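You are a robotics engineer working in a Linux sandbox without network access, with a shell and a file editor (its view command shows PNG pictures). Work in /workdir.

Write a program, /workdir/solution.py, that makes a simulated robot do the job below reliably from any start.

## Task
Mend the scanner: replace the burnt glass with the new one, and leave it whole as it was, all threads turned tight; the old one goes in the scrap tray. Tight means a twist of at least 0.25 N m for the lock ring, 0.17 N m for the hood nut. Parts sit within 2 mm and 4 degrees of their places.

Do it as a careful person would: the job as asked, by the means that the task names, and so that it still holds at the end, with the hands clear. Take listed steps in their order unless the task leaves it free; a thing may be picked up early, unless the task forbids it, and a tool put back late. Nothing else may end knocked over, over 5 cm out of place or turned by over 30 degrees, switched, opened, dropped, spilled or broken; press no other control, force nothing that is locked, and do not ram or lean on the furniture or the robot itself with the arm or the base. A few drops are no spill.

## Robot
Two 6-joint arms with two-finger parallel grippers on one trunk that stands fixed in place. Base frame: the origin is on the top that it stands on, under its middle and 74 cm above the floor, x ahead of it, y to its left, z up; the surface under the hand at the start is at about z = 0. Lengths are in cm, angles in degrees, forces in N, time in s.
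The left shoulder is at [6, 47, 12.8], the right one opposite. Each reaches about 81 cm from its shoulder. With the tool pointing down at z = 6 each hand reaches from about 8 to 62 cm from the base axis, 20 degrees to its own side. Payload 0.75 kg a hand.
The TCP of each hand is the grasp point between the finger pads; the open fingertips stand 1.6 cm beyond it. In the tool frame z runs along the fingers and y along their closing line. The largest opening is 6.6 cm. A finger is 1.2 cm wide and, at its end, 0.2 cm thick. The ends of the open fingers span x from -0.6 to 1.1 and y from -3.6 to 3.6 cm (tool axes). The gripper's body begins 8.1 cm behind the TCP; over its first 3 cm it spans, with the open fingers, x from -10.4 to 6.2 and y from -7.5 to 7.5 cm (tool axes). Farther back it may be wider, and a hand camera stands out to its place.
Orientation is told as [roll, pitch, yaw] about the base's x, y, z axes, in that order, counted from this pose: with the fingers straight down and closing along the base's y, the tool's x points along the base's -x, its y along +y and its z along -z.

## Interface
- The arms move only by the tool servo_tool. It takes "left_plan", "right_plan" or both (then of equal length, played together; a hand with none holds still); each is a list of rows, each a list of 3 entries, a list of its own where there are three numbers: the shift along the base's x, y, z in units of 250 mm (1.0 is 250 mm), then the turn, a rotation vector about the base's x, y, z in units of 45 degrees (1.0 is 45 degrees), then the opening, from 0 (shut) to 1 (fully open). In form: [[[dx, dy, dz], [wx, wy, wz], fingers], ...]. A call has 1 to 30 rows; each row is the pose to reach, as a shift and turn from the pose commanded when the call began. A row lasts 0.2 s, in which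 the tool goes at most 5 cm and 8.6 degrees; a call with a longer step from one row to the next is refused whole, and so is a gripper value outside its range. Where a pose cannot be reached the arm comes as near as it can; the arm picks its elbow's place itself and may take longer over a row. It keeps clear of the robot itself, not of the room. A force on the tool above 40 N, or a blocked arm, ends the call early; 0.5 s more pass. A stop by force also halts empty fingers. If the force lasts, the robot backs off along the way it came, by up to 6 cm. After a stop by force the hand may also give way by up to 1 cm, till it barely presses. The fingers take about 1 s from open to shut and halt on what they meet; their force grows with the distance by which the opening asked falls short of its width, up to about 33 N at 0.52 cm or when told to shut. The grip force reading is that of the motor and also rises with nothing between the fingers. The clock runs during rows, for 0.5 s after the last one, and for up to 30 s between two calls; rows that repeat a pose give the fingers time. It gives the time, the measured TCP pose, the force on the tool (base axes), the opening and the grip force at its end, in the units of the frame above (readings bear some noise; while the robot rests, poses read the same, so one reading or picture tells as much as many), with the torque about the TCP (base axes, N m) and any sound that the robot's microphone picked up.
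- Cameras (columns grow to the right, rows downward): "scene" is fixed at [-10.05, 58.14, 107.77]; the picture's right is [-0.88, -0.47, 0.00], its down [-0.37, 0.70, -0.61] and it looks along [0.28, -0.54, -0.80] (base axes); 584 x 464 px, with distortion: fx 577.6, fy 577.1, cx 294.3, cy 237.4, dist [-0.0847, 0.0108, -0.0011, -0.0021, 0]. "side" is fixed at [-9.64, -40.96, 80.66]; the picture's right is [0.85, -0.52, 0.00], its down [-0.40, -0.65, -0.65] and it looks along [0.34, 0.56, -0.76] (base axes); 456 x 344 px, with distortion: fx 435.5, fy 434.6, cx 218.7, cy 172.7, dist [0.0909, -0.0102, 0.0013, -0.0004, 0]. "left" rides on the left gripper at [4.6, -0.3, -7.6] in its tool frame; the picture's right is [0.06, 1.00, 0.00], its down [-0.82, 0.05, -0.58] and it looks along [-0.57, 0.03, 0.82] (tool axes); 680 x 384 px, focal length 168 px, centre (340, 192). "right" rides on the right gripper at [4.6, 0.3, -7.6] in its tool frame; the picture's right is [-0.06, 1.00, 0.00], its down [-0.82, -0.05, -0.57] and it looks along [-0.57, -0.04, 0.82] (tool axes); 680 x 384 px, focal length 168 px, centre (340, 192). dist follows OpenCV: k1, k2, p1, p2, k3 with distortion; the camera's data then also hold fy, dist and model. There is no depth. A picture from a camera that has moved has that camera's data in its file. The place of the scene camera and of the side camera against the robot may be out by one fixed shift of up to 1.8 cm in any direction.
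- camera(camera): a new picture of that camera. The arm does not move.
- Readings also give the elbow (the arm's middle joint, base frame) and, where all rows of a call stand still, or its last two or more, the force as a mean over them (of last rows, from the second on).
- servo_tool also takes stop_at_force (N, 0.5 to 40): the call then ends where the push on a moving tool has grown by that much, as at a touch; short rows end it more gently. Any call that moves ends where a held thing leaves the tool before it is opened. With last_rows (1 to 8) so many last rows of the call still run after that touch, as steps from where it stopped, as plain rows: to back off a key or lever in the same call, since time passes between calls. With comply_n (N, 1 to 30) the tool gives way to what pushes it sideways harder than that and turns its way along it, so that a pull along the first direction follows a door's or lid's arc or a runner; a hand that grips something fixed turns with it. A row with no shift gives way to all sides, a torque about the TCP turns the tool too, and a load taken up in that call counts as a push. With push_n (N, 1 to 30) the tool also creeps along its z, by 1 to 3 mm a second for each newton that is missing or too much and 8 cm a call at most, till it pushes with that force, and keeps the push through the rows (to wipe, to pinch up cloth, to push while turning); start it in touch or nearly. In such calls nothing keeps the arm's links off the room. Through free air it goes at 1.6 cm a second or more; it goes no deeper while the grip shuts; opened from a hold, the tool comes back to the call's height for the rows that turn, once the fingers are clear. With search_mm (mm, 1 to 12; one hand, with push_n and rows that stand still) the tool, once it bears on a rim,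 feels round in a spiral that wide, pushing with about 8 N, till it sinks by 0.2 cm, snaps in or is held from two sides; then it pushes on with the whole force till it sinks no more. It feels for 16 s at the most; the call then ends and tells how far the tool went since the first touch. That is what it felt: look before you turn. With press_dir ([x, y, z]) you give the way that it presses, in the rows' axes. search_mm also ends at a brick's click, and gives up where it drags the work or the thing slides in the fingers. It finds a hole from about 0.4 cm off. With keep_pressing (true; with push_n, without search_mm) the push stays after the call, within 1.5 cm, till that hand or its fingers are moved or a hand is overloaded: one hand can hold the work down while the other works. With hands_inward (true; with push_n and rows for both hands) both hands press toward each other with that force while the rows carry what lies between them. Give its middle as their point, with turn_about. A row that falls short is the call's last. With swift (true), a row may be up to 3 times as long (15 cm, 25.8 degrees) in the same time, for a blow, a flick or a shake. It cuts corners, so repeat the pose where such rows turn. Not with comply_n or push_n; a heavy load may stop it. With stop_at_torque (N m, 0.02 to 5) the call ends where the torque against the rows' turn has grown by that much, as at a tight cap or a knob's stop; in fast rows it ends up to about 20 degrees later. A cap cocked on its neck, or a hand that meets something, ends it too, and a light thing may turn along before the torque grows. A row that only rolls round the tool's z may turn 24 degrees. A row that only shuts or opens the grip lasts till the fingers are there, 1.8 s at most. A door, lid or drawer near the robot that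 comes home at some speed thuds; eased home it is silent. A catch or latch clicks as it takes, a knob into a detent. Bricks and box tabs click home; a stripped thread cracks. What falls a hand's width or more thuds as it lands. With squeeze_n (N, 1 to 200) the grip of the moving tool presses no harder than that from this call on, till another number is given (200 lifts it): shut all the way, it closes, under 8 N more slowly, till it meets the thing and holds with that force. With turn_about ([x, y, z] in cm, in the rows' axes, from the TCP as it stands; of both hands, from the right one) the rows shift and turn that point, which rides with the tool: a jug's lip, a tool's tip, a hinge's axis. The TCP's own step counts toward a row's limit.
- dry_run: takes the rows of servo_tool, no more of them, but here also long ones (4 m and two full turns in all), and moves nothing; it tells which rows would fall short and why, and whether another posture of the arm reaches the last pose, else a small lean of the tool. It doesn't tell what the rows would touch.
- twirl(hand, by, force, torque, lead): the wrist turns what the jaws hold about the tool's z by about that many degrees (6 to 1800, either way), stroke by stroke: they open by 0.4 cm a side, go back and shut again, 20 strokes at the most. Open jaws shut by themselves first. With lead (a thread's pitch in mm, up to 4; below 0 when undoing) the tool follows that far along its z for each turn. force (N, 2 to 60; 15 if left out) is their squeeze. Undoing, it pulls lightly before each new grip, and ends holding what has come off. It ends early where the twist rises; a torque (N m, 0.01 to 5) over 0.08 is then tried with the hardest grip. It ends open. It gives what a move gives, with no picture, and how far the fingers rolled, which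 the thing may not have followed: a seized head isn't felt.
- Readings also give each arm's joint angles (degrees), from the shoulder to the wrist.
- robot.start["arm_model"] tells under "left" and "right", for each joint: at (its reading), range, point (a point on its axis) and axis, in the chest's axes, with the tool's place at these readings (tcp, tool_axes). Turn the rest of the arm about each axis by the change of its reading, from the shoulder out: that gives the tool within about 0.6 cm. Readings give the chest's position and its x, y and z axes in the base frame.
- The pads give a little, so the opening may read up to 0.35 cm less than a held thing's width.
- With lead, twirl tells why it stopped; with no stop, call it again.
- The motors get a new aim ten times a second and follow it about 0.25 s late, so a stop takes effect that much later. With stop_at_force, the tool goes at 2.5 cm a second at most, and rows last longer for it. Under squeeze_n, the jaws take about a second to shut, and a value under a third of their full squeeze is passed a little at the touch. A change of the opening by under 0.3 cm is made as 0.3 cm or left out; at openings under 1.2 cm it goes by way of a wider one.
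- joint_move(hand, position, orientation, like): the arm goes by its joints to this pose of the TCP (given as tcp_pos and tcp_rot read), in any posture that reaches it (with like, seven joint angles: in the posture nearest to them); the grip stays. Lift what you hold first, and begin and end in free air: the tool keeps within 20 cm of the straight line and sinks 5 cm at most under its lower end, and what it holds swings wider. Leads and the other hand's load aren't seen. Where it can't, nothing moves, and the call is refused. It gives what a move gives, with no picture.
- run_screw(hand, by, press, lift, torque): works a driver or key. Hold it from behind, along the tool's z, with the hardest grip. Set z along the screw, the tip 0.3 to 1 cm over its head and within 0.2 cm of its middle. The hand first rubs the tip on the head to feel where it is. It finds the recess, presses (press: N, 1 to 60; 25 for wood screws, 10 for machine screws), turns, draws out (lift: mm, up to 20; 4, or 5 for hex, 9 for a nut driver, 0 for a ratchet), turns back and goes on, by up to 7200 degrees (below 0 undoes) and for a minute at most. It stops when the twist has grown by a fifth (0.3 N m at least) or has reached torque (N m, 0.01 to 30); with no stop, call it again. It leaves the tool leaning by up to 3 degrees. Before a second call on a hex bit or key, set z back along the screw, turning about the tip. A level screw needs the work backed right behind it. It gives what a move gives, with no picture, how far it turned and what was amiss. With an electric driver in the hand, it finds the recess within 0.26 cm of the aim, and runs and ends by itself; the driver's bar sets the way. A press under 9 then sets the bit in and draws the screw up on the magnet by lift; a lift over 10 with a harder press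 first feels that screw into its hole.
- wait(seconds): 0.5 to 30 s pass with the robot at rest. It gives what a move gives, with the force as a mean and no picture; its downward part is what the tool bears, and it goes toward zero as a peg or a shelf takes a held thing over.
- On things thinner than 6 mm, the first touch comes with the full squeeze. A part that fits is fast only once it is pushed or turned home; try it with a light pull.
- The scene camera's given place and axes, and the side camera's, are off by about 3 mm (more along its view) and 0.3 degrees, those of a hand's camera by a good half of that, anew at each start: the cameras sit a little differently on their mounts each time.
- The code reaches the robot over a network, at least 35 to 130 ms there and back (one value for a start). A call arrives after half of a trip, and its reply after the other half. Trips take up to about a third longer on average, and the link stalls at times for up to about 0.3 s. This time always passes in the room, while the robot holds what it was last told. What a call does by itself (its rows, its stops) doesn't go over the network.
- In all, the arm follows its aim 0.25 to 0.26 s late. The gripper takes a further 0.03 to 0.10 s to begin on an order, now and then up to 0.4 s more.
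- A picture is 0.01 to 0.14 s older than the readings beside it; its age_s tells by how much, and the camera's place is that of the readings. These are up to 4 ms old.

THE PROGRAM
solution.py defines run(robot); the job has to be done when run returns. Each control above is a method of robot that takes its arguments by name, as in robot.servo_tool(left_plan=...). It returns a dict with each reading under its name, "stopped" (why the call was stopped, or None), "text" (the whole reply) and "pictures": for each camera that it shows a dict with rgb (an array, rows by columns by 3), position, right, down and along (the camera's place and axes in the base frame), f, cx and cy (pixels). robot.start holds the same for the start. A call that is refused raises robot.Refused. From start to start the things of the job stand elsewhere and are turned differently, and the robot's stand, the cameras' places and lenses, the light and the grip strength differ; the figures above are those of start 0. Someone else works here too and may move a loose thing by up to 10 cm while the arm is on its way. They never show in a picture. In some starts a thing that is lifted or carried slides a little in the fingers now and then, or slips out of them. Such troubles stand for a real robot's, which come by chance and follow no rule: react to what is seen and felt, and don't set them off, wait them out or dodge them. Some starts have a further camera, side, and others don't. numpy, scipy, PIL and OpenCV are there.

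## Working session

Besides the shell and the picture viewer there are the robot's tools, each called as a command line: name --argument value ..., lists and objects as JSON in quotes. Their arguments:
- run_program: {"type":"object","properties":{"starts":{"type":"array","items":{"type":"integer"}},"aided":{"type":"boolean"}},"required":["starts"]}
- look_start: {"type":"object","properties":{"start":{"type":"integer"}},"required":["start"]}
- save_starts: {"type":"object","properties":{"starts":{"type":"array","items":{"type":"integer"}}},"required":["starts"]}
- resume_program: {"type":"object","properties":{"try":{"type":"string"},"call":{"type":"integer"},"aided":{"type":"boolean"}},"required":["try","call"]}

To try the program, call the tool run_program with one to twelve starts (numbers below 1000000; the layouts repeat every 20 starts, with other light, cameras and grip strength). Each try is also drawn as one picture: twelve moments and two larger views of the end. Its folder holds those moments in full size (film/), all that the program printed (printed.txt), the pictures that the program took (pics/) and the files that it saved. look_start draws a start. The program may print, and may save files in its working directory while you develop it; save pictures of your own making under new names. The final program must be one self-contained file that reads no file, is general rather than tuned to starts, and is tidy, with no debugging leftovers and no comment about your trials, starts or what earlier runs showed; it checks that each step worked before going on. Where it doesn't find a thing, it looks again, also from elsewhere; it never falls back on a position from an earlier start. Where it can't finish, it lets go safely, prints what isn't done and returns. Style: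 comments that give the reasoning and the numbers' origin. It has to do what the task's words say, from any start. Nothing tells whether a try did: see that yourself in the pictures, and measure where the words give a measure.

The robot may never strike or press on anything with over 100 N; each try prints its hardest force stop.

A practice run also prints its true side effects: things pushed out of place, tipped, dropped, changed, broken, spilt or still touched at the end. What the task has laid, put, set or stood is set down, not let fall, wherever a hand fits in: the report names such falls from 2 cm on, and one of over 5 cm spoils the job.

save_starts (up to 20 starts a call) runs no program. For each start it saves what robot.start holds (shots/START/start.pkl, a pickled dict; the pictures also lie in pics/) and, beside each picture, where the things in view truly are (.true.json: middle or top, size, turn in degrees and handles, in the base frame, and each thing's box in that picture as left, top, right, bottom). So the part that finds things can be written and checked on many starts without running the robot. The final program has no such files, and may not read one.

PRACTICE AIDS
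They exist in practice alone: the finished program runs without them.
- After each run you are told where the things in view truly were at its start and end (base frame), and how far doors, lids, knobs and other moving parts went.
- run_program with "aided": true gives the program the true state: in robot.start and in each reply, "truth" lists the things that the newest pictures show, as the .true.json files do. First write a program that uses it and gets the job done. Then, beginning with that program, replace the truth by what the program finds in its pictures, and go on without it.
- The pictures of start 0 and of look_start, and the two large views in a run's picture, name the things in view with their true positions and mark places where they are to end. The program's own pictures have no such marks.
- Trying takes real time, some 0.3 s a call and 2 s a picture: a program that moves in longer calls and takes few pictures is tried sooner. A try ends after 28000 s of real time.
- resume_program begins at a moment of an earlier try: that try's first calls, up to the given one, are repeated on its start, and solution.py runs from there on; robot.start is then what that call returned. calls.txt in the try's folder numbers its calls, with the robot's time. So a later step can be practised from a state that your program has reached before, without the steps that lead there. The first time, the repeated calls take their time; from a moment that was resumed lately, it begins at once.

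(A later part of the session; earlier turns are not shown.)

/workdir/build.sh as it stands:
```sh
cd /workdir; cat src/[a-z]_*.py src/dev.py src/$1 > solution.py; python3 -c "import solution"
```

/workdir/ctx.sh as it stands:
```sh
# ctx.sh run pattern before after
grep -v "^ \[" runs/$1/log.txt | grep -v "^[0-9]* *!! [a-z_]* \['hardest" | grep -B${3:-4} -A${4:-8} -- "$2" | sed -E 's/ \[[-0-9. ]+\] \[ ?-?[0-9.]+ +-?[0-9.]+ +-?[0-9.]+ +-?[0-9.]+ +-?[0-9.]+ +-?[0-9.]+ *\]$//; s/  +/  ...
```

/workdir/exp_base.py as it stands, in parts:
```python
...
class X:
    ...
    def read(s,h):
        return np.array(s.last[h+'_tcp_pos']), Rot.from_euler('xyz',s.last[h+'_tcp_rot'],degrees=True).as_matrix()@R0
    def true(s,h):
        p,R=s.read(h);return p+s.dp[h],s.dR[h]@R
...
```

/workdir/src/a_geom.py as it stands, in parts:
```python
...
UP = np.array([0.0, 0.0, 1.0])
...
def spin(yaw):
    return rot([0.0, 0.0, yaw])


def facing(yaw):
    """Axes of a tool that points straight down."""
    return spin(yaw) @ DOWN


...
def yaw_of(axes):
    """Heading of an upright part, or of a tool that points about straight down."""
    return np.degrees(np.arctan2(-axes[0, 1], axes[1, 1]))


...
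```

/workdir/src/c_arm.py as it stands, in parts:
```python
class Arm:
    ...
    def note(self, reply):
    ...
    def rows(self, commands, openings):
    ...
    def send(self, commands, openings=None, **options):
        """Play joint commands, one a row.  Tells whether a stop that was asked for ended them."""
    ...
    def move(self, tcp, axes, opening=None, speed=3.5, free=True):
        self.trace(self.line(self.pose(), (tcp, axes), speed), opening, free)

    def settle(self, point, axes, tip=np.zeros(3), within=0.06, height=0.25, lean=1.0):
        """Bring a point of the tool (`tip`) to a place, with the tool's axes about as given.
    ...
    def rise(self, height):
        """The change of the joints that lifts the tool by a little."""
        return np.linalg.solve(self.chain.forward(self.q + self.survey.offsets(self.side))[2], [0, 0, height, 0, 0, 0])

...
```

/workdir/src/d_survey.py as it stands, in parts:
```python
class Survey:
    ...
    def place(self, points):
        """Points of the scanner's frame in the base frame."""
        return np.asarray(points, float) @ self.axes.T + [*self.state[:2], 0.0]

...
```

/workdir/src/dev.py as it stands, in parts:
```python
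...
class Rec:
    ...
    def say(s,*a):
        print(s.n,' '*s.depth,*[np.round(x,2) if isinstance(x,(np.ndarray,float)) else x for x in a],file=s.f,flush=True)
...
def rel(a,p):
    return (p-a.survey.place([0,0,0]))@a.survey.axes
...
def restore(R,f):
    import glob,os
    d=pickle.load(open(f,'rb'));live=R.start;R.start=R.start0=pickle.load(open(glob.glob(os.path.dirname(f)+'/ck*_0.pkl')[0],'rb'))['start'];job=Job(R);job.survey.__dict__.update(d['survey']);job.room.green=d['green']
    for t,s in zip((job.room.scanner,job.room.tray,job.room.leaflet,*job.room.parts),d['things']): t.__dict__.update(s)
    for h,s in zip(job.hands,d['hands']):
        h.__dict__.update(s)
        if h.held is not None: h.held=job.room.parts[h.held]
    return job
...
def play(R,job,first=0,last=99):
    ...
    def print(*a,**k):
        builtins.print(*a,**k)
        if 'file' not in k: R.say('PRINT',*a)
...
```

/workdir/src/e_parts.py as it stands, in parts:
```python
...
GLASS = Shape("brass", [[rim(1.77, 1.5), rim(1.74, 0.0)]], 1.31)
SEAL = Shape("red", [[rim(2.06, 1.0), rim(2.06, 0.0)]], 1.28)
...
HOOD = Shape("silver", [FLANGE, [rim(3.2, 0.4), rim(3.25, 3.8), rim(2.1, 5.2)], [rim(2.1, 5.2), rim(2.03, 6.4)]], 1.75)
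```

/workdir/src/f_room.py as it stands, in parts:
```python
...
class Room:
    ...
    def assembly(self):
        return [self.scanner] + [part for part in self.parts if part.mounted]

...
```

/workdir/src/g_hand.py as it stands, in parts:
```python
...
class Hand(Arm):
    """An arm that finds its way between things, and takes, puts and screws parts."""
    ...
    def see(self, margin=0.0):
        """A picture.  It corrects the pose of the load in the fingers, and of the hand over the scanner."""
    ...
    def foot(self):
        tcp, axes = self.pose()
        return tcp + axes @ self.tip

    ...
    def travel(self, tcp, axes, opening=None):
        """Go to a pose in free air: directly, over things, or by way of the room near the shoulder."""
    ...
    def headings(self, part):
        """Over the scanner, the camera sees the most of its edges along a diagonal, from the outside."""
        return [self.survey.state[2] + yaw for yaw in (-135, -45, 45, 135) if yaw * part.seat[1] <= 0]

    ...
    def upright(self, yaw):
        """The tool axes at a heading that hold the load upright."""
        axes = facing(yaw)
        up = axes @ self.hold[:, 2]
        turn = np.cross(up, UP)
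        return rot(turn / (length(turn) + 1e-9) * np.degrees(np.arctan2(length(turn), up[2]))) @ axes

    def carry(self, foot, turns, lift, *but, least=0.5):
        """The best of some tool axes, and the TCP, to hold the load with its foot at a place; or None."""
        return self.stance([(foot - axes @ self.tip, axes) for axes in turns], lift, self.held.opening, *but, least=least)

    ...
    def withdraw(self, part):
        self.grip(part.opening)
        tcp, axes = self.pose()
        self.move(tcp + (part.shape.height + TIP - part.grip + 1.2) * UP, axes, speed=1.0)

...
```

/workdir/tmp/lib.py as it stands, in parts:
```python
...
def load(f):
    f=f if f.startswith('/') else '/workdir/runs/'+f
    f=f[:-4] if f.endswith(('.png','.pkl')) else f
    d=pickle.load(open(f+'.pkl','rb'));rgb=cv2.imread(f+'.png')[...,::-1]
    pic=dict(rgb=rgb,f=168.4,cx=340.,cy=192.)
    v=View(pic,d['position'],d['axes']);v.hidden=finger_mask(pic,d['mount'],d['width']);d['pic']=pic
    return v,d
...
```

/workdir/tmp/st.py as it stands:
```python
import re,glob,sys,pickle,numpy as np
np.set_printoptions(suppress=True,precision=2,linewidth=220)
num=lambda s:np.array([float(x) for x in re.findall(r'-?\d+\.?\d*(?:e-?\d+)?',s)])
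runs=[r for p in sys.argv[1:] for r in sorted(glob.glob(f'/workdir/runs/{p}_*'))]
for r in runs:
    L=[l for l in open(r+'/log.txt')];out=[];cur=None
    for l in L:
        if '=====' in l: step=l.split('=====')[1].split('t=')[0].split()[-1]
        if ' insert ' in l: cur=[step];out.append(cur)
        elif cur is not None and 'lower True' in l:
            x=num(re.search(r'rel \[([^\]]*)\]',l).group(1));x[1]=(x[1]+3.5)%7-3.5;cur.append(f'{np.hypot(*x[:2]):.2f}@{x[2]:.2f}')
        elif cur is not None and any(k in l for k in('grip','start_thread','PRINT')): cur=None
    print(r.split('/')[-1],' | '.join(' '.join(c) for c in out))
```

```bash
cd /workdir; grep -l "search_mm\|push_n" src/*.py *.py tmp/*.py 2>/dev/null; grep -c "search_mm\|push_n" runs/*/calls.txt | grep -v ":0"; head -c 600 runs/018_start8/calls.txt; for r in 017_start3 018_start10 018_start13; do echo == $r; ./ctx.sh $r "PRINT" 5 2 260 | grep -v "turn \|pull "; done
```

```text
1 0.1 s camera
2 3.5 s servo_tool
3 3.6 s camera
4 6.8 s servo_tool
5 10.0 s servo_tool
6 13.2 s servo_tool
7 13.2 s camera
8 14.1 s camera
9 14.2 s camera
10 20.4 s servo_tool
11 20.5 s camera
12 25.8 s servo_tool
13 25.9 s camera
14 31.8 s servo_tool
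15 31.8 s camera
16 33.7 s servo_tool
17 34.6 s servo_tool
18 37.0 s servo_tool
19 38.0 s servo_tool
20 38.9 s servo_tool
21 39.9 s servo_tool
22 40.9 s servo_tool
23 41.8 s servo_tool
24 43.4 s servo_tool
25 46.8 s servo_tool
26 47.8 s servo_tool
27 49.1 s servo_tool
28 52.5 s servo_tool
29 53.9 s servo_tool
30 57.3 s servo_tool
31 58.3 s servo== 017_start3
176 see 2 tip [ 0.03 -0.04 2.76] hold [0.96 0.54] mid [24.62 10.03 11.39] rel [-0.14 0. 11.39] TRUE [24.4 10.1 11.4] tilt 1 yaw 106.0
176 park l t=334.8 real=279
177 !! servo_tool ['stopped in row 6 (left hand): the held thing left the tool']
177 PRINT stopped in row 6 (left hand): the held thing left the tool; trying again
177 recover l t=337.5 real=282
178 grip 1.5 l [26.17 12.97 16.16] [ 0.7 -0.1 88.9] F [ 0.9 -1.3 -0.5] T -0.03 w 1.52
--
191 travel l [ 6.02 22.97 31.04] [ 0.1 -0.1 -89.7] F [ 0. 1.8 -1.4] T 0.04 w 1.52
192 see 0 l [ 6.02 22.97 31.04] [ 0.1 -0.1 -89.7] F [ 0. 1.8 -1.4] T 0.04 w 1.52
192 spot lock ring 0.0 [26.25 13. 0. ] 0 TRUE [24.5 10. 8.6] tilt 0 yaw 100.0
193 travel l [29.71 42.8 31.04] [ -0.1 0.1 -10.2] F [-2.1 0. -2.5] T -0.02 w 1.52
194 !! servo_tool ['the right upper arm leant on something, up to 40 N', 'hardest press of base, trunk or arm so far: 32 N', 'stops so far: 1', 'stopped in row 9 (right hand): the arm was blocked (upper arm on something outside)']
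194 PRINT stopped in row 9 (right hand): the arm was blocked (upper arm on something outside); trying again
194 recover l t=375.6 real=307
194 recover r t=375.6 real=307
--
207 travel l [ 5.95 22.77 31.01] [ -0.2 0.2 -90.1] F [-0.1 1.8 -2.3] T 0.08 w 1.52
208 see 0 l [ 5.95 22.77 31.01] [ -0.2 0.2 -90.1] F [-0.1 1.8 -2.3] T 0.08 w 1.52
208 spot lock ring 0.0 [26.25 13. 0. ] 0 TRUE [24.5 10. 8.6] tilt 0 yaw 100.0
209 travel l [29.37 43.03 31.03] [ 0. 0. -10.3] F [-1.8 -0.6 -2.7] T -0.01 w 1.52
210 !! servo_tool ['the right upper arm leant on something, up to 40 N', 'hardest press of base, trunk or arm so far: 34 N', 'stops so far: 2', 'stopped in row 9 (right hand): the arm was blocked (upper arm on something outside)']
210 PRINT stopped in row 9 (right hand): the arm was blocked (upper arm on something outside); trying again
210 recover l t=409.8 real=330
210 recover r t=409.8 real=330
--
223 travel l [ 5.71 22.59 31.05] [ -0. -0. -89.9] F [-0.1 2.6 -1.5] T 0.05 w 1.52
224 see 0 l [ 5.71 22.59 31.05] [ -0. -0. -89.9] F [-0.1 2.6 -1.5] T 0.05 w 1.52
224 spot lock ring 0.0 [26.25 13. 0. ] 0 TRUE [24.5 10. 8.6] tilt 0 yaw 100.0
225 travel l [29.21 43.23 30.95] [ 0. 0. -10.2] F [-1.2 0. -2.4] T -0.01 w 1.52
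226 !! servo_tool ['the right upper arm leant on something, up to 40 N', 'hardest press of base, trunk or arm so far: 34 N', 'stops so far: 3', 'stopped in row 9 (right hand): the arm was blocked (upper arm on something outside)']
226 PRINT stopped in row 9 (right hand): the arm was blocked (upper arm on something outside); trying again
226 recover l t=444.0 real=351
226 recover r t=444.0 real=351
--
239 travel l [ 5.7 22.23 31.02] [ -0. 0. -90.3] F [ 1.2 2. -2.5] T 0.08 w 1.52
240 see 0 l [ 5.7 22.23 31.02] [ -0. 0. -90.3] F [ 1.2 2. -2.5] T 0.08 w 1.52
240 spot lock ring 0.0 [26.25 13. 0. ] 0 TRUE [24.5 10. 8.6] tilt 0 yaw 100.0
241 travel l [28.99 43.3 30.95] [ 0.1 -0. -10.1] F [-1.6 -0.5 -1.9] T 0.0 w 1.52
242 !! servo_tool ['the right upper arm leant on something, up to 43 N', 'hardest press of base, trunk or arm so far: 35 N', 'stops so far: 4', 'stopped in row 9 (right hand): the arm was blocked (upper arm on something outside)']
242 PRINT stopped in row 9 (right hand): the arm was blocked (upper arm on something outside)
242 recover l t=478.2 real=372
242 recover r t=478.2 real=372
242 PRINT STOPPED gave up
242 STOPPED gave up
== 018_start10
120 park l t=204.9 real=188
123 travel l [23.89 26.05 6.82] [ 0.8 0.5 -164.8] F [ 0. -1. 0.8] T 0.05 w 2.24
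124 see 0 tip [ 0.11 -0. 3.3 ] hold [-0.06 0.17] mid [24.01 26.05 4.92] rel [10.9 15.78 4.92] TRUE [25.3 25.9 4.9] tilt 2 yaw 96.0
124 set_down l [24. 26. 0.] [[ 0.97 0.26 -0. ]
125 !! servo_tool ['stopped in row 4 (left hand): the held thing left the tool']
125 PRINT stopped in row 4 (left hand): the held thing left the tool; trying again
127 TRUTH [('new glass', [0.9, 19.3, 0.8], 0), ('air hood', [14.5, 10.0, 9.4], 0), ('lock ring', [14.5, 10.0, 8.3], 0), ('hood nut', [18.9, 26.3, 1.4], 0), ('hood nut', [25.7, 25.2, 1.5], 19), ('burnt glass', [14.5, 10.0, 8.0], 0), ('leaflet', [39.5, 13.8, 13.
127 recover l t=222.6 real=208
--
178 grip 6.6 l [13.4 10.37 10.24] [-0.3 -0.6 79.8] F [ 0.5 -1.4 -0.5] T -0.02 w 6.6
181 grip 0.0 l [13.27 10.23 10.15] [ 0.1 -0. 120.5] F [ 0.1 1.1 -0.8] T 0.0 w 5.32
184 !! servo_tool ['stopped in row 6 (left hand): the held thing left the tool']
184 PRINT stopped in row 6 (left hand): the held thing left the tool; trying again
186 TRUTH [('new glass', [0.9, 19.3, 0.8], 0), ('seal ring', [14.5, 10.0, 8.8], 0), ('air hood', [31.3, 44.2, 3.2], 0), ('lock ring', [14.5, 10.0, 8.6], 0), ('hood nut', [18.9, 26.3, 1.4], 0), ('hood nut', [25.6, 25.6, 1.4], 0), ('burnt glass', [14.5, 10.0, 8.
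186 recover l t=319.0 real=301
--
253 see 4 l [13.1 10.12 11.24] [ 1.3 0.1 -44.9] F [-0.9 -0.7 1.3] T -0.01 w 5.3
259 grip 0.0 l [13.36 10.22 9.72] [ -0.2 0.3 -45.1] F [-1. 0.4 0. ] T 0.0 w 3.48
261 see 3 tip [0.05 0.01 2.35] hold [ 1.68 -0.21] mid [13.29 10.28 9.55] rel [-0.1 0.11 9.55] TRUE [14.5 10.1 9.5] tilt 0 yaw -90.0
261 park l t=415.4 real=385
264 !! servo_tool ['heard: thud', 'stopped in row 15 (left hand): the held thing left the tool']
264 PRINT stopped in row 15 (left hand): the held thing left the tool; trying again
266 TRUTH [('new glass', [0.9, 19.3, 0.8], 0), ('seal ring', [22.2, 31.9, 0.5], 0), ('air hood', [31.3, 44.2, 3.2], 0), ('lock ring', [-6.5, 13.7, 1.3], 0), ('hood nut', [18.9, 26.3, 1.4], 0), ('hood nut', [25.6, 25.6, 1.4], 0), ('burnt glass', [3.0, -7.0, 0.8
266 recover l t=420.1 real=394
--
270 travel l [12.73 9.17 18.11] [ -0.6 -0.3 -79.6] F [ 0.3 -2.5 0.4] T 0.06 w 2.4
271 see 3 l [12.75 9.17 18.12] [ -0.5 -0.2 -79.5] F [ 0.3 -2.5 0.4] T 0.06 w 2.4
271 spot burnt glass 0.0 [14. 2.75 0. ] 0 TRUE [ 3. -7. 0.8] tilt 180 yaw -60.0
272 travel l [33.25 42.75 31.49] [-0.2 -0.3 -9.9] F [-0.1 0. -1.5] T 0.01 w 2.4
273 spot burnt glass 1.0 [ 1.5 -6.25 0. ] 0 TRUE [ 3. -7. 0.8] tilt 180 yaw -60.0
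273 PRINT neither hand can get at the burnt glass; trying again
275 TRUTH [('new glass', [0.9, 19.3, 0.8], 0), ('seal ring', [22.2, 31.9, 0.5], 0), ('air hood', [31.3, 44.2, 3.2], 0), ('lock ring', [-6.5, 13.7, 1.3], 0), ('hood nut', [18.9, 26.3, 1.4], 0), ('hood nut', [25.6, 25.6, 1.4], 0), ('burnt glass', [3.0, -7.0, 0.8
275 recover l t=434.7 real=407
275 recover r t=434.7 real=407
275 PRINT neither hand can get at the burnt glass; trying again
277 TRUTH [('new glass', [0.9, 19.3, 0.8], 0), ('seal ring', [22.2, 31.9, 0.5], 0), ('air hood', [31.3, 44.2, 3.2], 0), ('lock ring', [-6.5, 13.7, 1.3], 0), ('hood nut', [18.9, 26.3, 1.4], 0), ('hood nut', [25.6, 25.6, 1.4], 0), ('burnt glass', [3.0, -7.0, 0.8
277 recover l t=434.7 real=411
277 recover r t=434.7 real=411
277 PRINT neither hand can get at the burnt glass; trying again
279 TRUTH [('new glass', [0.9, 19.3, 0.8], 0), ('seal ring', [22.2, 31.9, 0.5], 0), ('air hood', [31.3, 44.2, 3.2], 0), ('lock ring', [-6.5, 13.7, 1.3], 0), ('hood nut', [18.9, 26.3, 1.4], 0), ('hood nut', [25.6, 25.6, 1.4], 0), ('burnt glass', [3.0, -7.0, 0.8
279 recover l t=434.7 real=414
279 recover r t=434.7 real=414
279 PRINT neither hand can get at the burnt glass
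281 TRUTH [('new glass', [0.9, 19.3, 0.8], 0), ('seal ring', [22.2, 31.9, 0.5], 0), ('air hood', [31.3, 44.2, 3.2], 0), ('lock ring', [-6.5, 13.7, 1.3], 0), ('hood nut', [18.9, 26.3, 1.4], 0), ('hood nut', [25.6, 25.6, 1.4], 0), ('burnt glass', [3.0, -7.0, 0.8
281 recover l t=434.7 real=418
281 recover r t=434.7 real=418
281 PRINT STOPPED gave up
281 STOPPED gave up
== 018_start13
58 park l t=104.5 real=113
59 travel l [23.89 21.68 6.4 ] [-0.4 -0.3 90.2] F [-0.2 -0.9 0.9] T -0.05 w 2.23
60 see 0 tip [0.15 0.03 3.25] hold [-0.58 -0.26] mid [23.88 21.55 4.55] rel [-0.89 16.66 4.55] TRUE [23.7 21.8 4.6] tilt 0 yaw -27.0
60 set_down l [24. 21.5 0. ] [[-0. -1. 0. ]
61 !! servo_tool ['stopped in row 4 (left hand): the held thing left the tool']
61 PRINT stopped in row 4 (left hand): the held thing left the tool; trying again
63 TRUTH [('new glass', [31.8, 33.8, 0.8], 0), ('air hood', [24.5, 5.0, 9.4], 0), ('lock ring', [24.5, 5.0, 8.3], 0), ('hood nut', [23.8, 21.6, 1.4], 0), ('hood nut', [24.5, -2.0, 8.0], 0), ('burnt glass', [24.5, 5.0, 8.0], 0), ('leaflet', [46.8, 18.8, 13.3], 
63 recover l t=110.0 real=123
--
197 park l t=357.0 real=343
200 travel l [18.17 26.17 6.2 ] [ -0.5 -0.7 -30. ] F [-1.1 -0.3 1.1] T 0.03 w 5.24
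201 see 0 tip [0.11 0. 2.85] hold [ 0.79 -0.36] mid [18.07 26.21 4.6 ] rel [-6.7 21.26 4.6 ] TRUE [17.9 26.3 4.6] tilt 1 yaw -18.0
201 set_down l [18. 26. 0.] [[-0.87 0.5 -0.02]
212 lower False [18.15 25.83 -1.16] rel [-6.62 20.88 -1.16] [-3.6 5.8 37.9]
212 PRINT nothing bears the lock ring; trying again
214 TRUTH [('new glass', [31.8, 33.8, 0.8], 0), ('seal ring', [24.5, 5.0, 8.8], 0), ('air hood', [11.8, 11.1, 3.2], 0), ('lock ring', [17.8, 26.0, 1.3], 0), ('hood nut', [23.8, 21.6, 1.4], 0), ('hood nut', [25.4, -11.4, 1.4], 0), ('burnt glass', [24.5, 5.0, 8.
214 recover l t=377.6 real=371
--
256 travel l [35.23 41.47 30.46] [ -3.4 -1. -12.2] F [-2. 0.2 -1.8] T 0.04 w 5.59
256 pick r burnt glass t=434.5 real=421
258 travel r [24.64 4.81 11.21] [-0.3 0.8 44.7] F [-2.4 -5. -1.6] T 0.07 w 5.15
259 see 4 r [24.46 4.58 11.36] [-0.3 1.3 44.5] F [-2.4 -5. -1.6] T 0.07 w 5.15
262 grip 0.0 r [24.56 4.65 9.3 ] [ 0.1 -0.3 44.9] F [ 1.4 2.8 -1. ] T 0.04 w 4.44
262 PRINT the fingers do not hold the burnt glass; trying again
264 TRUTH [('new glass', [31.8, 33.8, 0.8], 0), ('seal ring', [26.7, 27.7, 0.5], 0), ('air hood', [11.8, 11.1, 3.2], 0), ('lock ring', [17.7, 26.2, 1.3], 0), ('hood nut', [23.8, 21.6, 1.4], 0), ('hood nut', [25.4, -11.4, 1.4], 0), ('burnt glass', [24.6, 5.0, 8
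264 recover l t=447.0 real=433
--
349 settle off [-0.09 0.1 -0.15]
350 see 0 l [18.11 25.55 4.93] [ -0.2 -0. -60.2] F [ 1. -0.1 2.4] T -0.06 w 6.6
350 behold [18.18 25.48 0.18] 0.3 -156.0 rel [-6.79 21.02 0.18] TRUE [17.7 26.2 1.3] tilt 0 yaw -49.0
355 grip 0.0 l [18.19 25.51 2.89] [ -0.4 -0.6 -60. ] F [-1.4 0.3 -0.2] T 0.03 w 5.24
356 !! servo_tool ['stopped in row 6 (left hand): the held thing left the tool']
356 PRINT stopped in row 6 (left hand): the held thing left the tool; trying again
358 TRUTH [('new glass', [24.5, 4.9, 8.1], 0), ('seal ring', [24.5, 4.9, 8.8], 0), ('air hood', [11.8, 11.1, 3.2], 0), ('lock ring', [17.8, 26.2, 1.3], 0), ('hood nut', [23.8, 21.6, 1.4], 0), ('hood nut', [25.4, -11.4, 1.4], 0), ('burnt glass', [43.0, -13.8, 1
358 recover l t=572.5 real=565
--
511 weak fit 0.41
511 see 3 tip [ 0.24 -0.04 3.27] hold [-2.05 0.32] mid [24.85 -2.25 8.65] rel [ 0.25 -6.66 8.65] TRUE [24.7 -1.8 8.7] tilt 14 yaw 11.0
511 start_thread r t=791.5 real=869
513 PRINT the thread of the hood nut does not take; trying again
515 TRUTH [('new glass', [24.4, 5.0, 8.0], 0), ('seal ring', [24.4, 5.0, 8.8], 0), ('air hood', [24.6, 5.1, 9.4], 0), ('lock ring', [24.5, 5.0, 8.3], 0), ('hood nut', [23.8, 21.6, 1.4], 0), ('hood nut', [24.6, -1.8, 9.6], 7), ('burnt glass', [43.0, -13.8, 1.2]
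515 recover l t=795.2 real=881
--
607 grip 0.0 l [24.24 20.89 3.4 ] [ 0.4 -0.4 -59.9] F [ 0. -0.7 0.2] T 0.01 w 2.25
609 weak fit 0.36
609 see 0 tip [0.65 0.05 3.58] hold [-0.62 0.28] mid [23.96 21.49 3.76] rel [-0.9 17.07 3.76] TRUE [23.7 21.5 1.5] tilt 12 yaw -29.0
609 insert l t=980.0 real=1134
610 !! servo_tool ['stopped in row 1 (left hand): the held thing left the tool']
610 PRINT stopped in row 1 (left hand): the held thing left the tool; trying again
612 TRUTH [('new glass', [24.4, 5.0, 8.0], 0), ('air hood', [24.6, 5.1, 9.4], 0), ('lock ring', [24.5, 5.0, 8.3], 0), ('hood nut', [23.3, 21.5, 1.4], 0), ('hood nut', [24.5, -2.0, 8.0], 0), ('burnt glass', [43.0, -13.8, 1.2], 0), ('leaflet', [46.8, 18.8, 13.3]
612 recover l t=980.9 real=1139
--
620 behold [23.74 20.8 0.09] 0.0 -0.0 rel [-1.11 16.38 0.09] TRUE [23.3 21.5 1.4] tilt 0 yaw -29.0
622 grip 0.0 l [23.83 20.74 3.34] [ 0.4 -0.1 -59.9] F [ 1.5 -1.5 -0.4] T 0.0 w 2.23
624 see 0 tip [ 0.12 -0. 3.26] hold [-0.12 0.39] mid [23.81 20.86 3.87] rel [-1.04 16.44 3.87] TRUE [23.4 21.5 3.8] tilt 0 yaw -28.0
624 insert l t=996.3 real=1156
625 !! servo_tool ['heard: thud', 'stopped in row 8 (left hand): the held thing left the tool']
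625 PRINT stopped in row 8 (left hand): the held thing left the tool; trying again
627 TRUTH [('new glass', [24.4, 5.0, 8.0], 0), ('air hood', [24.6, 5.1, 9.4], 0), ('lock ring', [24.5, 5.0, 8.3], 0), ('hood nut', [36.4, 25.6, 1.7], 119), ('hood nut', [24.5, -2.0, 8.0], 0), ('burnt glass', [43.0, -13.8, 1.2], 0), ('leaflet', [46.9, 18.8, 13.
627 recover l t=998.6 real=1165
--
639 see 3 l [24.49 -2.56 11.55] [ 0.2 0.1 -45.6] F [-2.3 5. -0.9] T -0.04 w 3.8
639 behold [24.49 -2.45 6.57] 0.9 -0.0 rel [-0.06 -6.92 6.57] TRUE [24.5 -2. 8. ] tilt 0 yaw -170.0
643 grip 0.0 l [24.49 -2.52 10.02] [ -0.2 0. -45.5] F [-2. 0.7 0.7] T 0.03 w 2.23
645 see 2 tip [-0.03 0.02 3.56] hold [-0.14 -0.36] mid [24.48 -2.46 8.01] rel [-0.07 -6.92 8.01] TRUE [24.5 -2. 8. ] tilt 0 yaw -170.0
645 insert l t=1025.1 real=1197
645 PRINT the left hand finds no free way; trying again
647 TRUTH [('new glass', [24.4, 5.0, 8.0], 0), ('seal ring', [24.4, 5.0, 8.8], 0), ('air hood', [24.6, 5.1, 9.4], 0), ('lock ring', [24.5, 5.0, 8.3], 0), ('hood nut', [36.4, 25.6, 1.7], 119), ('hood nut', [24.5, -2.0, 8.0], 0), ('burnt glass', [43.0, -13.8, 1.
647 recover l t=1025.1 real=1204
649 see 2 tip [-0.09 0.04 3.73] hold [ 0.55 -0.38] mid [24.48 -2.4 8.07] rel [-0.07 -6.87 8.07] TRUE [24.5 -2. 8. ] tilt 0 yaw -170.0
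649 park l t=1028.8 real=1209
649 PRINT STOPPED the left hand finds no free way
649 STOPPED the left hand finds no free way
```

```bash
cd /workdir; python3 tmp/st.py 018; ls runs/018_start9/ck*; cat src/e6.py; cat tmp/calls.py; sed -n 300,345p runs/018_start9/calls.txt | tr '\n' ';'; python3 - <<'E'
import json
t=json.load(open('/workdir/shots/9/pics/000_scene.true.json')) if __import__('os').path.exists('/workdir/shots/9/pics/000_scene.true.json') else None
print(t)
E
ls shots/9 shots/9/pics
```

```text
018_start10 
018_start11 glass 0.08@7.32 | ring 0.11@8.17 | ring 0.10@7.40 | hood 0.06@6.22 | nut 0.02@7.15 | nut 0.09@7.33
018_start12 glass 0.05@7.34 | ring 0.10@7.72 | ring 0.13@7.39 | hood 0.10@6.22 | nut 0.09@7.24 | nut 0.06@7.67 0.22@7.69 0.11@7.38
018_start13 glass 0.02@7.25 | ring 0.13@8.20 | ring 0.10@7.38 | hood 0.01@6.27 | nut 0.11@7.61 0.36@7.63 0.44@7.58 0.41@7.43 | nut 0.11@7.33 | nut | nut | nut
018_start14 glass 0.17@7.67 0.12@7.79 0.13@7.27 | ring 0.05@8.38 | ring 0.05@7.61 0.15@7.16 | hood 0.10@6.09 | nut 0.08@7.28 | nut 0.11@7.19
018_start2 glass 0.10@7.60 0.09@7.42 | ring 0.12@7.63 | ring 0.08@7.35 | hood 0.06@6.22 | nut 0.06@7.35 | nut | nut 0.06@7.41
018_start3 glass 0.05@7.35 | ring 0.23@7.57 | ring 0.10@7.73 0.11@7.39 | hood 0.10@6.24 | nut 0.09@7.29 | nut 0.07@7.61 0.08@7.34
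018_start5 glass 0.07@7.40 | ring 0.09@8.25 | ring | ring 0.11@7.42 | hood
018_start6 
018_start7 glass 0.05@7.28 | ring 0.05@8.12 | ring 0.07@7.98 | ring 0.17@7.66 0.12@7.63 0.06@7.44 | hood 0.00@6.21 | nut 0.09@7.34 | nut 0.14@7.29
018_start8 glass 0.15@7.87 0.12@7.44 | ring 0.05@8.31 0.13@8.55 0.17@8.66 0.25@8.75 | ring 0.06@8.27 | ring 0.12@7.43 | hood 0.29@7.55 0.12@6.29 | nut
018_start9 glass 0.08@7.35 | ring 0.04@8.16 | ring 0.16@7.85 0.16@7.77 0.16@7.41 | hood 0.01@6.24 | nut 0.16@7.59 0.05@7.28 | nut 0.13@7.30
runs/018_start9/ck0000_0.pkl
runs/018_start9/ck0008_1.pkl
runs/018_start9/ck0074_2.pkl
runs/018_start9/ck0144_3.pkl
runs/018_start9/ck0166_4.pkl
runs/018_start9/ck0215_5.pkl
runs/018_start9/ck0236_6.pkl
runs/018_start9/ck0261_7.pkl
runs/018_start9/ck0289_8.pkl
runs/018_start9/ck0317_9.pkl
runs/018_start9/ck0382_10.pkl
runs/018_start9/ck0421_11.pkl
runs/018_start9/ck0498_12.pkl
def exp(R):
    S=Survey();a=Arm(R,'left',S);Y=lambda y:spin(y)@DOWN
    a.move(np.array([22,30,24.]),Y(-60));st(R,a,'a')
    def dry(tag,poses):
        tcp,axes,_=a.chain.forward(a.command)
        rows=[[list((np.array(p)-tcp)/25),list(rotvec(A@axes.T)/45),1.] for p,A in poses]
        t=time.time()
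        try: r=R.dry_run(left_plan=rows);R.say(tag,repr(r)[:900],time.time()-t)
        except R.Refused as e: R.say(tag,'refused',e)
    dry('ok',[([22,20,20],Y(-60))])
    dry('far',[([22,20,20],Y(-60)),([42,-20,20],Y(-60))])
    for x,y,z in((14.5,0,9.9),(14.5,5,9.9),(14.5,-2,9.9),(14.5,12,9.9),(14.5,10,17),(0.9,19.3,2.3),(4,12.8,2.3),(13,32.7,2.3),(13,32.7,10),(11,13.7,2.3)):
        b=np.degrees(np.arctan2(y-47,x-6))
        dry(f'roll{x,y,z}',[([22,y,20],Y(b)),([x,y,z],Y(b))]+[([x,y,z],Y(b+d)) for d in list(range(20,161,20))+[100,20]+list(range(-20,-161,-20))])
import pickle,numpy as np,sys
np.set_printoptions(suppress=True,precision=2,linewidth=200)
run,a,b=sys.argv[1],int(sys.argv[2]),int(sys.argv[3])
L=pickle.load(open(f'/workdir/runs/{run}/log.pkl','rb'))
for i in range(a-1,b):
    n,k,r=L[i]
    if n!='servo_tool': print(i+1,n);continue
    s='left' if 'left_plan' in k else 'right'
    print(i+1,r['t'],len(k[s+'_plan']),np.array(k[s+'_plan'][-1][0])*25,r[s+'_tcp_pos'],r[s+'_tcp_rot'],'F',r[s+'_wrist_force'],r[s+'_wrist_torque'],r[s+'_gripper_width'],r[s+'_gripper_force'])
300 492.2 s servo_tool;301 494.6 s servo_tool;302 496.4 s servo_tool;303 496.4 s camera;304 496.6 s dry_run;305 501.4 s servo_tool;306 501.6 s camera;307 502.8 s servo_tool;308 502.9 s camera;309 503.9 s servo_tool;310 504.9 s servo_tool;311 505.9 s servo_tool;312 506.8 s servo_tool;313 508.3 s servo_tool;314 508.3 s camera;315 509.9 s servo_tool;316 511.3 s servo_tool;317 511.4 s camera;318 511.5 s dry_run;319 511.6 s dry_run;320 511.7 s dry_run;321 516.0 s servo_tool;322 516.0 s camera;323 517.6 s servo_tool;324 517.7 s camera;325 519.3 s servo_tool;326 520.2 s servo_tool;327 521.2 s servo_tool;328 522.2 s servo_tool;329 524.1 s servo_tool;330 525.9 s servo_tool;331 525.9 s camera;332 526.0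 s dry_run;333 530.5 s servo_tool;334 530.6 s camera;335 531.8 s servo_tool;336 531.9 s camera;337 532.9 s servo_tool;338 533.8 s servo_tool;339 534.8 s servo_tool;340 535.8 s servo_tool;341 536.7 s servo_tool;342 537.7 s servo_tool;343 538.7 s servo_tool;344 539.6 s servo_tool;345 539.7 s camera;{'time_s': 0.0, 'things': [{'name': 'new glass', 'centre': [13.0, 32.7, 0.8], 'size': [3.6, 3.6, 1.5], 'yaw': 48.0, 'tilt': 0, 'foot_top_z': [0.0, 1.5], 'box': [144, 255, 159, 269]}, {'name': 'air hood', 'centre': [14.5, 5.0, 9.4], 'size': [16.4, 6.5, 6.4], 'yaw': -90.0, 'tilt': 0, 'foot_top_z': [6.2, 12.6], 'box': [217, 264, 278, 294]}, {'name': 'lock ring', 'centre': [14.5, 5.0, 8.3], 'size': [5.4, 5.4, 2.5], 'yaw': -90.0, 'tilt': 0, 'foot_top_z': [7.1, 9.6], 'box': [238, 268, 252, 279]}, {'name': 'hood nut', 'centre': [14.5, 12.0, 8.0], 'size': [2.4, 2.4, 2.8], 'yaw': -90.0, 'tilt': 0, 'foot_top_z': [6.6, 9.4], 'box': [215, 265, 224, 275]}, {'name': 'hood nut', 'centre': [14.5, -2.0, 8.0], 'size': [2.4, 2.4, 2.8], 'yaw': -90.0, 'tilt': 0, 'foot_top_z': [6.6, 9.4], 'box': [269, 280, 278, 291]}, {'name': 'burnt glass', 'centre': [14.5, 5.0, 8.0], 'size': [3.6, 3.6, 1.5], 'yaw': -90.0, 'tilt': 0, 'foot_top_z': [7.3, 8.8], 'box': [241, 272, 252, 281]}, {'name': 'scrap tray', 'top': [25.9, -21.2, 0.4], 'size': [12.4, 9.4], 'yaw': -92.0}, {'name': 'leaflet', 'centre': [43.0, 20.2, 13.3], 'size': [42.0, 19.3, 26.5], 'yaw': -87.0, 'tilt': 0, 'foot_top_z': [0.0, 26.5], 'box': [143, 98, 308, 225]}, {'name': 'scrap tray', 'centre': [25.9, -21.2, 1.3], 'size': [13.0, 10.0, 2.6], 'yaw': -92.0, 'tilt': 0, 'foot_top_z': [0.0, 2.6], 'box': [328, 248, 383, 298]}]}
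shots/9:
pics
start.pkl

shots/9/pics:
000_left.json
000_left.png
000_left.true.json
000_right.json
000_right.png
000_right.true.json
000_scene.json
000_scene.png
000_scene.true.json
000_side.json
000_side.png
000_side.true.json
```

View /workdir/runs/018_start9/film.png

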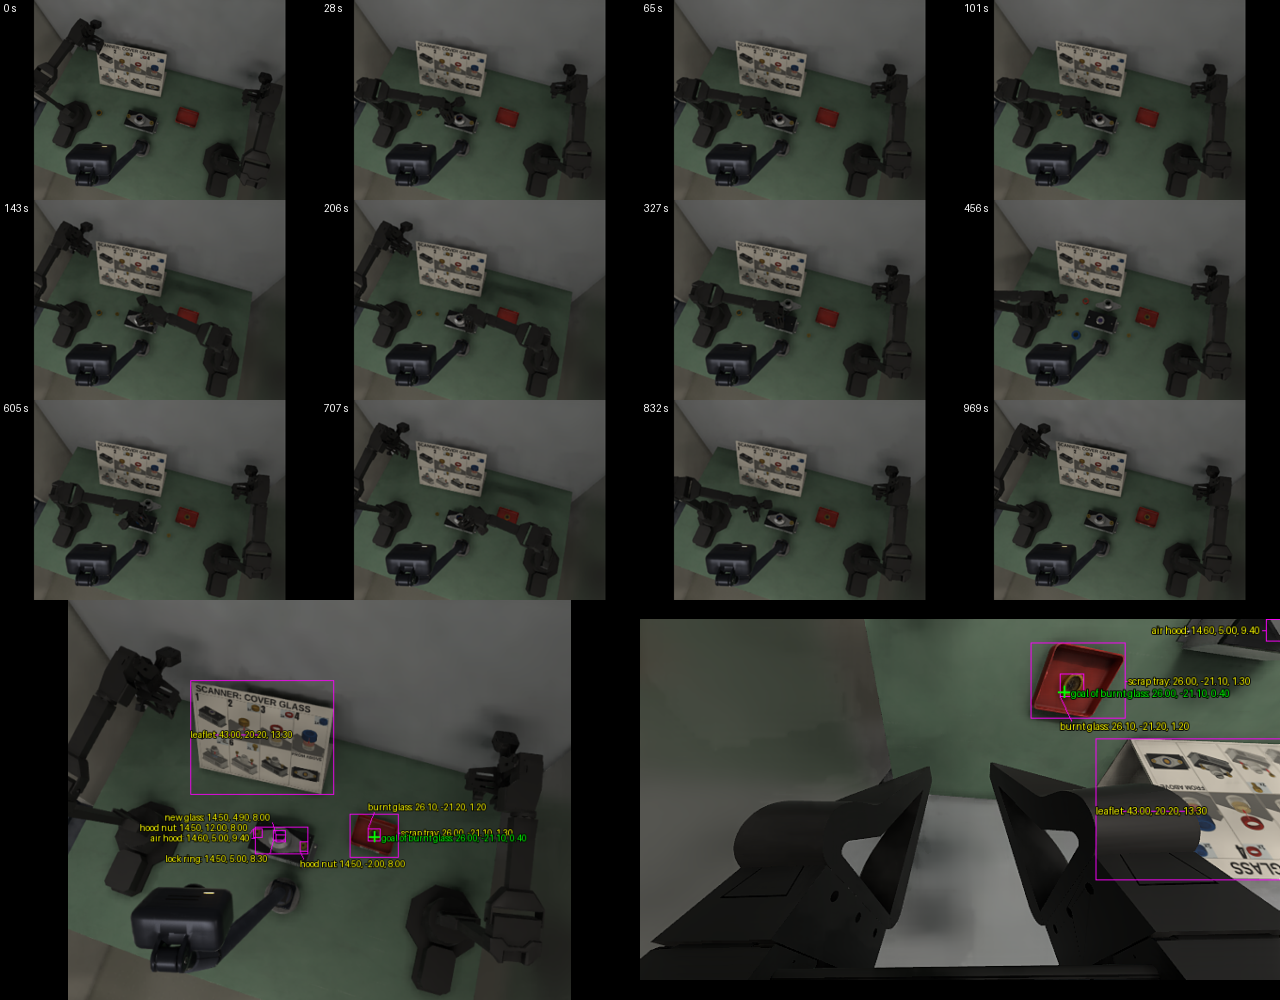

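```bash
cd /workdir; sed -n 255,263p runs/018_start9/calls.txt; cat > src/e7.py <<'E'
def insert2(self):
    R=self.robot;part=self.held
    def axes_at(yaw):
        if part.shape is HOOD: return self.survey.axes @ self.hold.T
        return facing(yaw) if part.tight else self.upright(yaw)
    def over(height): return self.survey.place([*part.seat[:2], height])
    lift = part.gates[0] + 1.2 - part.seat[2]
    pose = self.carry(over(part.seat[2]), [axes_at(yaw) for yaw in self.headings(part)], lift, *self.room.assembly())
    yaw = yaw_of(pose[1]);self.travel(pose[0] + lift * UP, pose[1]);self.see()
    gate=part.gates[-1]
    for k,ang in enumerate((0,90,200) if part.shape is not SEAL else (0,)):
        off=spin(ang)@[.28,0,0]
        for g in part.gates[:-1] if k==0 else ():
            self.move(over(g+.45)-axes_at(yaw)@self.tip,axes_at(yaw),speed=.8);self.see();self.settle(over(g+.45),axes_at(yaw),self.tip)
        self.move(over(gate+.45)-axes_at(yaw)@self.tip,axes_at(yaw),speed=.8,free=k==0);self.see()
        self.settle(over(gate+.3)+off,axes_at(yaw),self.tip);self.see()
        R.say('before',rel(self,self.foot()),self.force)
        t=R.t
        r=R.servo_tool(**self.rows([self.command]*3,[self.opening]*3),push_n=6 if part.shape in(SEAL,GLASS) else 10,search_mm=5);self.note(r)
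        R.say('after',R.t-t,rel(self,self.foot()),self.force,r['stopped'],{a:b for a,b in r.items() if not a.startswith(('left','right','chest','text','pic','truth'))})
        self.command,self.load=self.q+self.sag,np.zeros(6)
        self.see()
        self.send([self.command]*2);R.say('still',rel(self,self.foot()),self.force)
Hand.insert=insert2
def tig(self,part):
    part.place[2]=part.seat[2];self.withdraw(part)
Hand.tighten=tig
def exp(R):
    job=restore(R,'/workdir/runs/018_start9/ck0261_7.pkl');R.base=260
    play(R,job,7,12)
E
./build.sh e7.py
```

```text
255 440.4 s servo_tool
256 441.4 s servo_tool
257 442.3 s servo_tool
258 443.3 s servo_tool
259 444.6 s servo_tool
260 446.0 s servo_tool
261 446.1 s camera
262 446.2 s dry_run
263 446.3 s dry_run
```

resume_program --try "018_start9" --call 260 --aided true

```text
start 9: the program ran to its end; ended at 878 s after 205 calls; force stops 0; side effects: none; picture: runs/019_start9/film.png
truly, at the start (base frame, cm): new glass middle [13.0, 32.7, 0.8], turned 48.0 degrees; air hood middle [14.5, 5.0, 9.4], turned -90.0 degrees; lock ring middle [14.5, 5.0, 8.3], turned -90.0 degrees; hood nut middle [14.5, 12.0, 8.0], turned -90.0 degrees; hood nut middle [14.5, -2.0, 8.0], turned -90.0 degrees; burnt glass middle [14.5, 5.0, 8.0], turned -90.0 degrees; scrap tray top [25.9, -21.2, 0.4], turned -92.0 degrees; leaflet middle [43.0, 20.2, 13.3], turned -87.0 degrees; scrap tray middle [25.9, -21.2, 1.3], turned -92.0 degrees
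truly, at the end (base frame, cm): new glass middle [14.5, 5.0, 8.1], turned 67.0 degrees; seal ring middle [25.5, 19.4, 0.5], turned 13.0 degrees; air hood middle [26.7, 4.4, 3.2], turned -77.0 degrees; lock ring middle [3.0, 17.1, 1.3], turned 176.0 degrees; hood nut middle [15.3, 21.0, 1.4], turned -9.0 degrees; hood nut middle [11.7, -13.3, 1.4], turned 27.0 degrees; burnt glass middle [26.1, -21.2, 1.2], turned -90.0 degrees; scrap tray top [26.0, -21.1, 0.4], turned -92.0 degrees; scrap tray middle [26.0, -21.1, 1.3], turned -92.0 degrees; leaflet middle [43.0, 20.2, 13.3], turned -87.0 degrees
the new glass is not where it was; trying again
the new glass is nowhere to be seen; trying again
the new glass is nowhere to be seen; trying again
the new glass is nowhere to be seen; trying again
the new glass is nowhere to be seen
STOPPED gave up
```

```bash
cd /workdir; ./ctx.sh 019_start9 "=====" 0 60 420 | head -60
```

```text
0 ===== 7 put on the new glass t=446.0 real=0
3 travel r [ 33.75 -42. 30.83] [-0.2 0.4 10.3] F [-2.5 -0.4 -2.8] T -0.03 w 5.17
3 pick l new glass t=450.8 real=6
5 travel l [13.03 33.6 7.62] [ -0.1 -1.2 -59.2] F [ 1.6 -1.3 1.8] T 0.07 w 5.22
6 see 0 l [13.03 33.6 7.62] [ -0.1 -1.2 -59.2] F [ 1.6 -1.3 1.8] T 0.07 w 5.22
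6 behold [12.9 32.7 0.18] 0.1 -0.0 rel [-1.22 27.71 0.18] TRUE [13. 32.7 0.8] tilt 0 yaw 48.0
9 see 0 l [12.91 32.74 4.13] [ 0.2 -0.2 -60.3] F [ 0.9 0.4 -1.4] T -0.08 w 5.22
9 behold [12.87 32.7 0.22] 0.2 -0.0 rel [-1.25 27.7 0.22] TRUE [13. 32.7 0.8] tilt 0 yaw 48.0
11 grip 0.0 l [12.87 32.76 2.56] [ 0.3 0. -60. ] F [ 1. -0.8 0. ] T -0.04 w 3.46
13 see 0 tip [-0.15 0.02 2.37] hold [2.65 0.21] mid [12.89 32.74 3.41] rel [-1.23 27.75 3.41] TRUE [13. 32.7 3.2] tilt 0 yaw 47.0
13 insert l t=463.6 real=24
15 travel l [14.73 4.75 10.12] [ 0.2 3.3 -44. ] F [ 0.9 -1.1 3.9] T 0.06 w 3.46
16 see 3 tip [-0.07 0.03 2.21] hold [2.26 0.17] mid [14.72 4.81 8.68] rel [-0.03 -0.23 8.68] TRUE [14.6 4.7 8.6] tilt 2 yaw 64.0
18 see 3 tip [-0.08 0.03 2.21] hold [2.49 0.15] mid [14.8 5. 8.9] rel [ 0.05 -0.04 8.9 ] TRUE [14.7 4.9 8.8] tilt 1 yaw 64.0
21 see 3 tip [-0.09 0.03 2.22] hold [2.68 0.19] mid [14.99 5.08 8.78] rel [0.24 0.03 8.78] TRUE [14.9 5. 8.7] tilt 1 yaw 63.0
21 before [0.25 0.03 8.03] [ 0.1 -1.7 -0.8]
22 !! servo_tool ['the left tool went since the first touch: [-0.44, 0.3, -0.54]', 'stopped in row 3 (left hand): it sank and bears again, or is held from two sides']
22 after 10.5 [-0.12 0.02 7.34] [-1. -0.6 3.8] stopped in row 3 (left hand): it sank and bears again, or is held from two sides {'stopped': 'stopped in row 3 (left hand): it sank and bears again, or is held from two sides; the commanded pose is now the measured one', 't': 483.2, 'the left tool went since the first touch': [-0.44, 0.3, -0.54], 'stopped in row 3 (left hand)': 'it sank and bears again, or is held from t
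23 see 3 tip [-0.14 0.04 2.25] hold [2.79 0.15] mid [14.66 5.06 8.04] rel [-0.08 0.01 8.04] TRUE [14.5 5. 8.1] tilt 0 yaw 62.0
24 still [-0.06 -0.03 7.29] [ 0.5 -1.1 2.2]
26 see 3 tip [-0.09 0.04 2.19] hold [1.86 0.14] mid [14.55 5.19 8.82] rel [-0.2 0.14 8.82] TRUE [14.4 5.1 8.8] tilt 3 yaw 64.0
32 see 3 tip [-0. 0.04 2.1 ] hold [0.5 0.11] mid [14.71 5.44 8.9 ] rel [-0.03 0.4 8.9 ] TRUE [14.6 5.3 8.8] tilt 2 yaw 64.0
32 before [-0.05 0.41 8.15] [ 0.1 -2.5 0.4]
33 !! servo_tool ['the left tool went since the first touch: [-0.11, -0.05, -0.56]', 'stopped in row 3 (left hand): it sank and bears again, or is held from two sides']
33 after 4.7 [-0.08 0.06 7.4 ] [-0.6 -0.8 3.4] stopped in row 3 (left hand): it sank and bears again, or is held from two sides {'stopped': 'stopped in row 3 (left hand): it sank and bears again, or is held from two sides; the commanded pose is now the measured one', 't': 495.0, 'the left tool went since the first touch': [-0.11, -0.05, -0.56], 'stopped in row 3 (left hand)': 'it sank and bears again, or is held from
34 see 3 tip [-0.08 0.03 2.15] hold [1.54 0.07] mid [14.74 5.08 8.11] rel [-0.02 0.03 8.11] TRUE [14.6 5. 8.1] tilt 1 yaw 64.0
35 still [-0.01 -0.01 7.38] [-1. -0.7 2.8]
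37 see 3 tip [-0.07 0.03 2.13] hold [1.35 0.05] mid [14.68 5.15 8.74] rel [-0.07 0.1 8.74] TRUE [14.5 5.1 8.7] tilt 2 yaw 64.0
39 see 3 tip [-0.06 0.04 2.12] hold [ 1.16 -0.09] mid [14.47 4.98 8.63] rel [-0.28 -0.07 8.63] TRUE [14.3 4.9 8.6] tilt 2 yaw 64.0
39 before [-0.29 -0.06 7.88] [-0.1 3.7 0.8]
40 !! servo_tool ['the left tool went since the first touch: [0.3, 0.12, -0.52]']
40 after 17.5 [-0.03 0.02 7.36] [-4.1 0.6 8.1] None {'stopped': None, 't': 515.8, 'the left tool went since the first touch': [0.3, 0.12, -0.52]}
41 see 3 tip [-0.1 0.03 2.07] hold [2.61 0.09] mid [14.75 5.03 8.16] rel [ 0. -0.02 8.16] TRUE [14.6 5. 8.1] tilt 3 yaw 62.0
42 still [-0.01 -0.03 7.41] [-4. 0.9 7.9]
43 grip 5.2 l [15.76 5.02 9.49] [ -1.2 1.9 -44.6] F [0. 0.3 1. ] T -0.07 w 5.16
45 see 4 l [16.11 5.24 10.7 ] [ -0.7 2.3 -43.8] F [-1.4 0.6 -1.1] T -0.02 w 5.18
45 weak fit 0.4
45 PRINT the new glass is not where it was; trying again
45 recover l t=519.6 real=131
46 recover r t=521.8 real=134
48 travel l [13.8 11.32 18.38] [ 0.5 -0.9 -77.9] F [ 0.8 -3.6 0.8] T 0.03 w 5.16
49 see 3 l [13.72 11.45 18.32] [ 0.6 -0.8 -77.8] F [ 0.8 -3.6 0.8] T 0.03 w 5.16
49 spot new glass 0.0 [14.75 5. 0. ] 0 TRUE [14.5 5. 8.1] tilt 0 yaw 67.0
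50 travel l [34.18 41.64 30.9 ] [ 0. -0.4 -11.1] F [ 0.2 -0.5 -1.9] T 0.01 w 5.16
51 spot new glass 0.0 [14.75 5. 0. ] 0 TRUE [14.5 5. 8.1] tilt 0 yaw 67.0
52 spot new glass 0.0 [14.75 5. 0. ] 0 TRUE [14.5 5. 8.1] tilt 0 yaw 67.0
53 travel l [27.33 26.43 30.75] [ 0.1 0.8 -43.6] F [-2.7 2.1 -3.2] T 0.05 w 5.16
54 see 0 l [27.33 26.43 30.75] [ 0.1 0.8 -43.6] F [-2.7 2.1 -3.2] T 0.05 w 5.16
54 spot new glass 0.0 [14.75 5. 0. ] 0 TRUE [14.5 5. 8.1] tilt 0 yaw 67.0
55 travel l [33.82 41.59 31.39] [ 0. -1.2 -11.5] F [ 2.6 -0.3 1.9] T -0.04 w 5.16
56 travel r [ 27.23 -25.74 31. ] [ 0.1 -0. 45.2] F [-1.5 -2.2 -2.4] T 0.02 w 5.17
57 see 0 r [ 27.23 -25.74 31. ] [ 0.1 -0. 45.2] F [-1.5 -2.2 -2.4] T 0.02 w 5.17
57 spot new glass 0.0 [14.75 5. 0. ] 0 TRUE [14.5 5. 8.1] tilt 0 yaw 67.0
58 travel r [ 33.38 -42.2 31.45] [-0.3 -1. 9.2] F [2.3 0.6 1.6] T -0.01 w 5.17
59 travel l [14.14 19.02 30.75] [ 0. 0.9 -73.5] F [ 0. 0.8 -0.8] T 0.03 w 5.16
60 see 0 l [14.14 19.02 30.75] [ 0. 0.9 -73.5] F [ 0. 0.8 -0.8] T 0.03 w 5.16
60 spot new glass 0.0 [14.75 5. 0. ] 0 TRUE [14.5 5. 8.1] tilt 0 yaw 67.0
61 travel l [34.26 41.3 31.19] [ -0.1 -0.6 -11.6] F [ 2.5 -1.5 1.6] T -0.01 w 5.16
62 travel r [ 13.71 -17.88 30.53] [ 0. 1.1 75.6] F [-0.7 -2.4 -2. ] T 0.03 w 5.17
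63 see 0 r [ 13.71 -17.88 30.53] [ 0. 1.1 75.6] F [-0.7 -2.4 -2. ] T 0.03 w 5.17
```

```bash
cd /workdir; python3 - <<'E'
s=open('src/e7.py').read()
s=s.replace("        self.command,self.load=self.q+self.sag,np.zeros(6)\n","""        self.command,self.load=self.q+self.sag,np.zeros(6)
        if not r['stopped']:
            r=R.servo_tool(**self.rows([self.command+self.rise(-.2*k) for k in (1,2,3)],[self.opening]*3),stop_at_force=0.5);self.note(r)
            R.say('sync',rel(self,self.foot()),self.force,r['stopped']);self.command=self.q+self.sag
""").replace("(0,90,200) if part.shape is not SEAL else (0,)","(0,) if part.shape in(SEAL,GLASS) else (0,90,200)")
open('src/e7.py','w').write(s)
E
./build.sh e7.py
```

```text
(no output)
```

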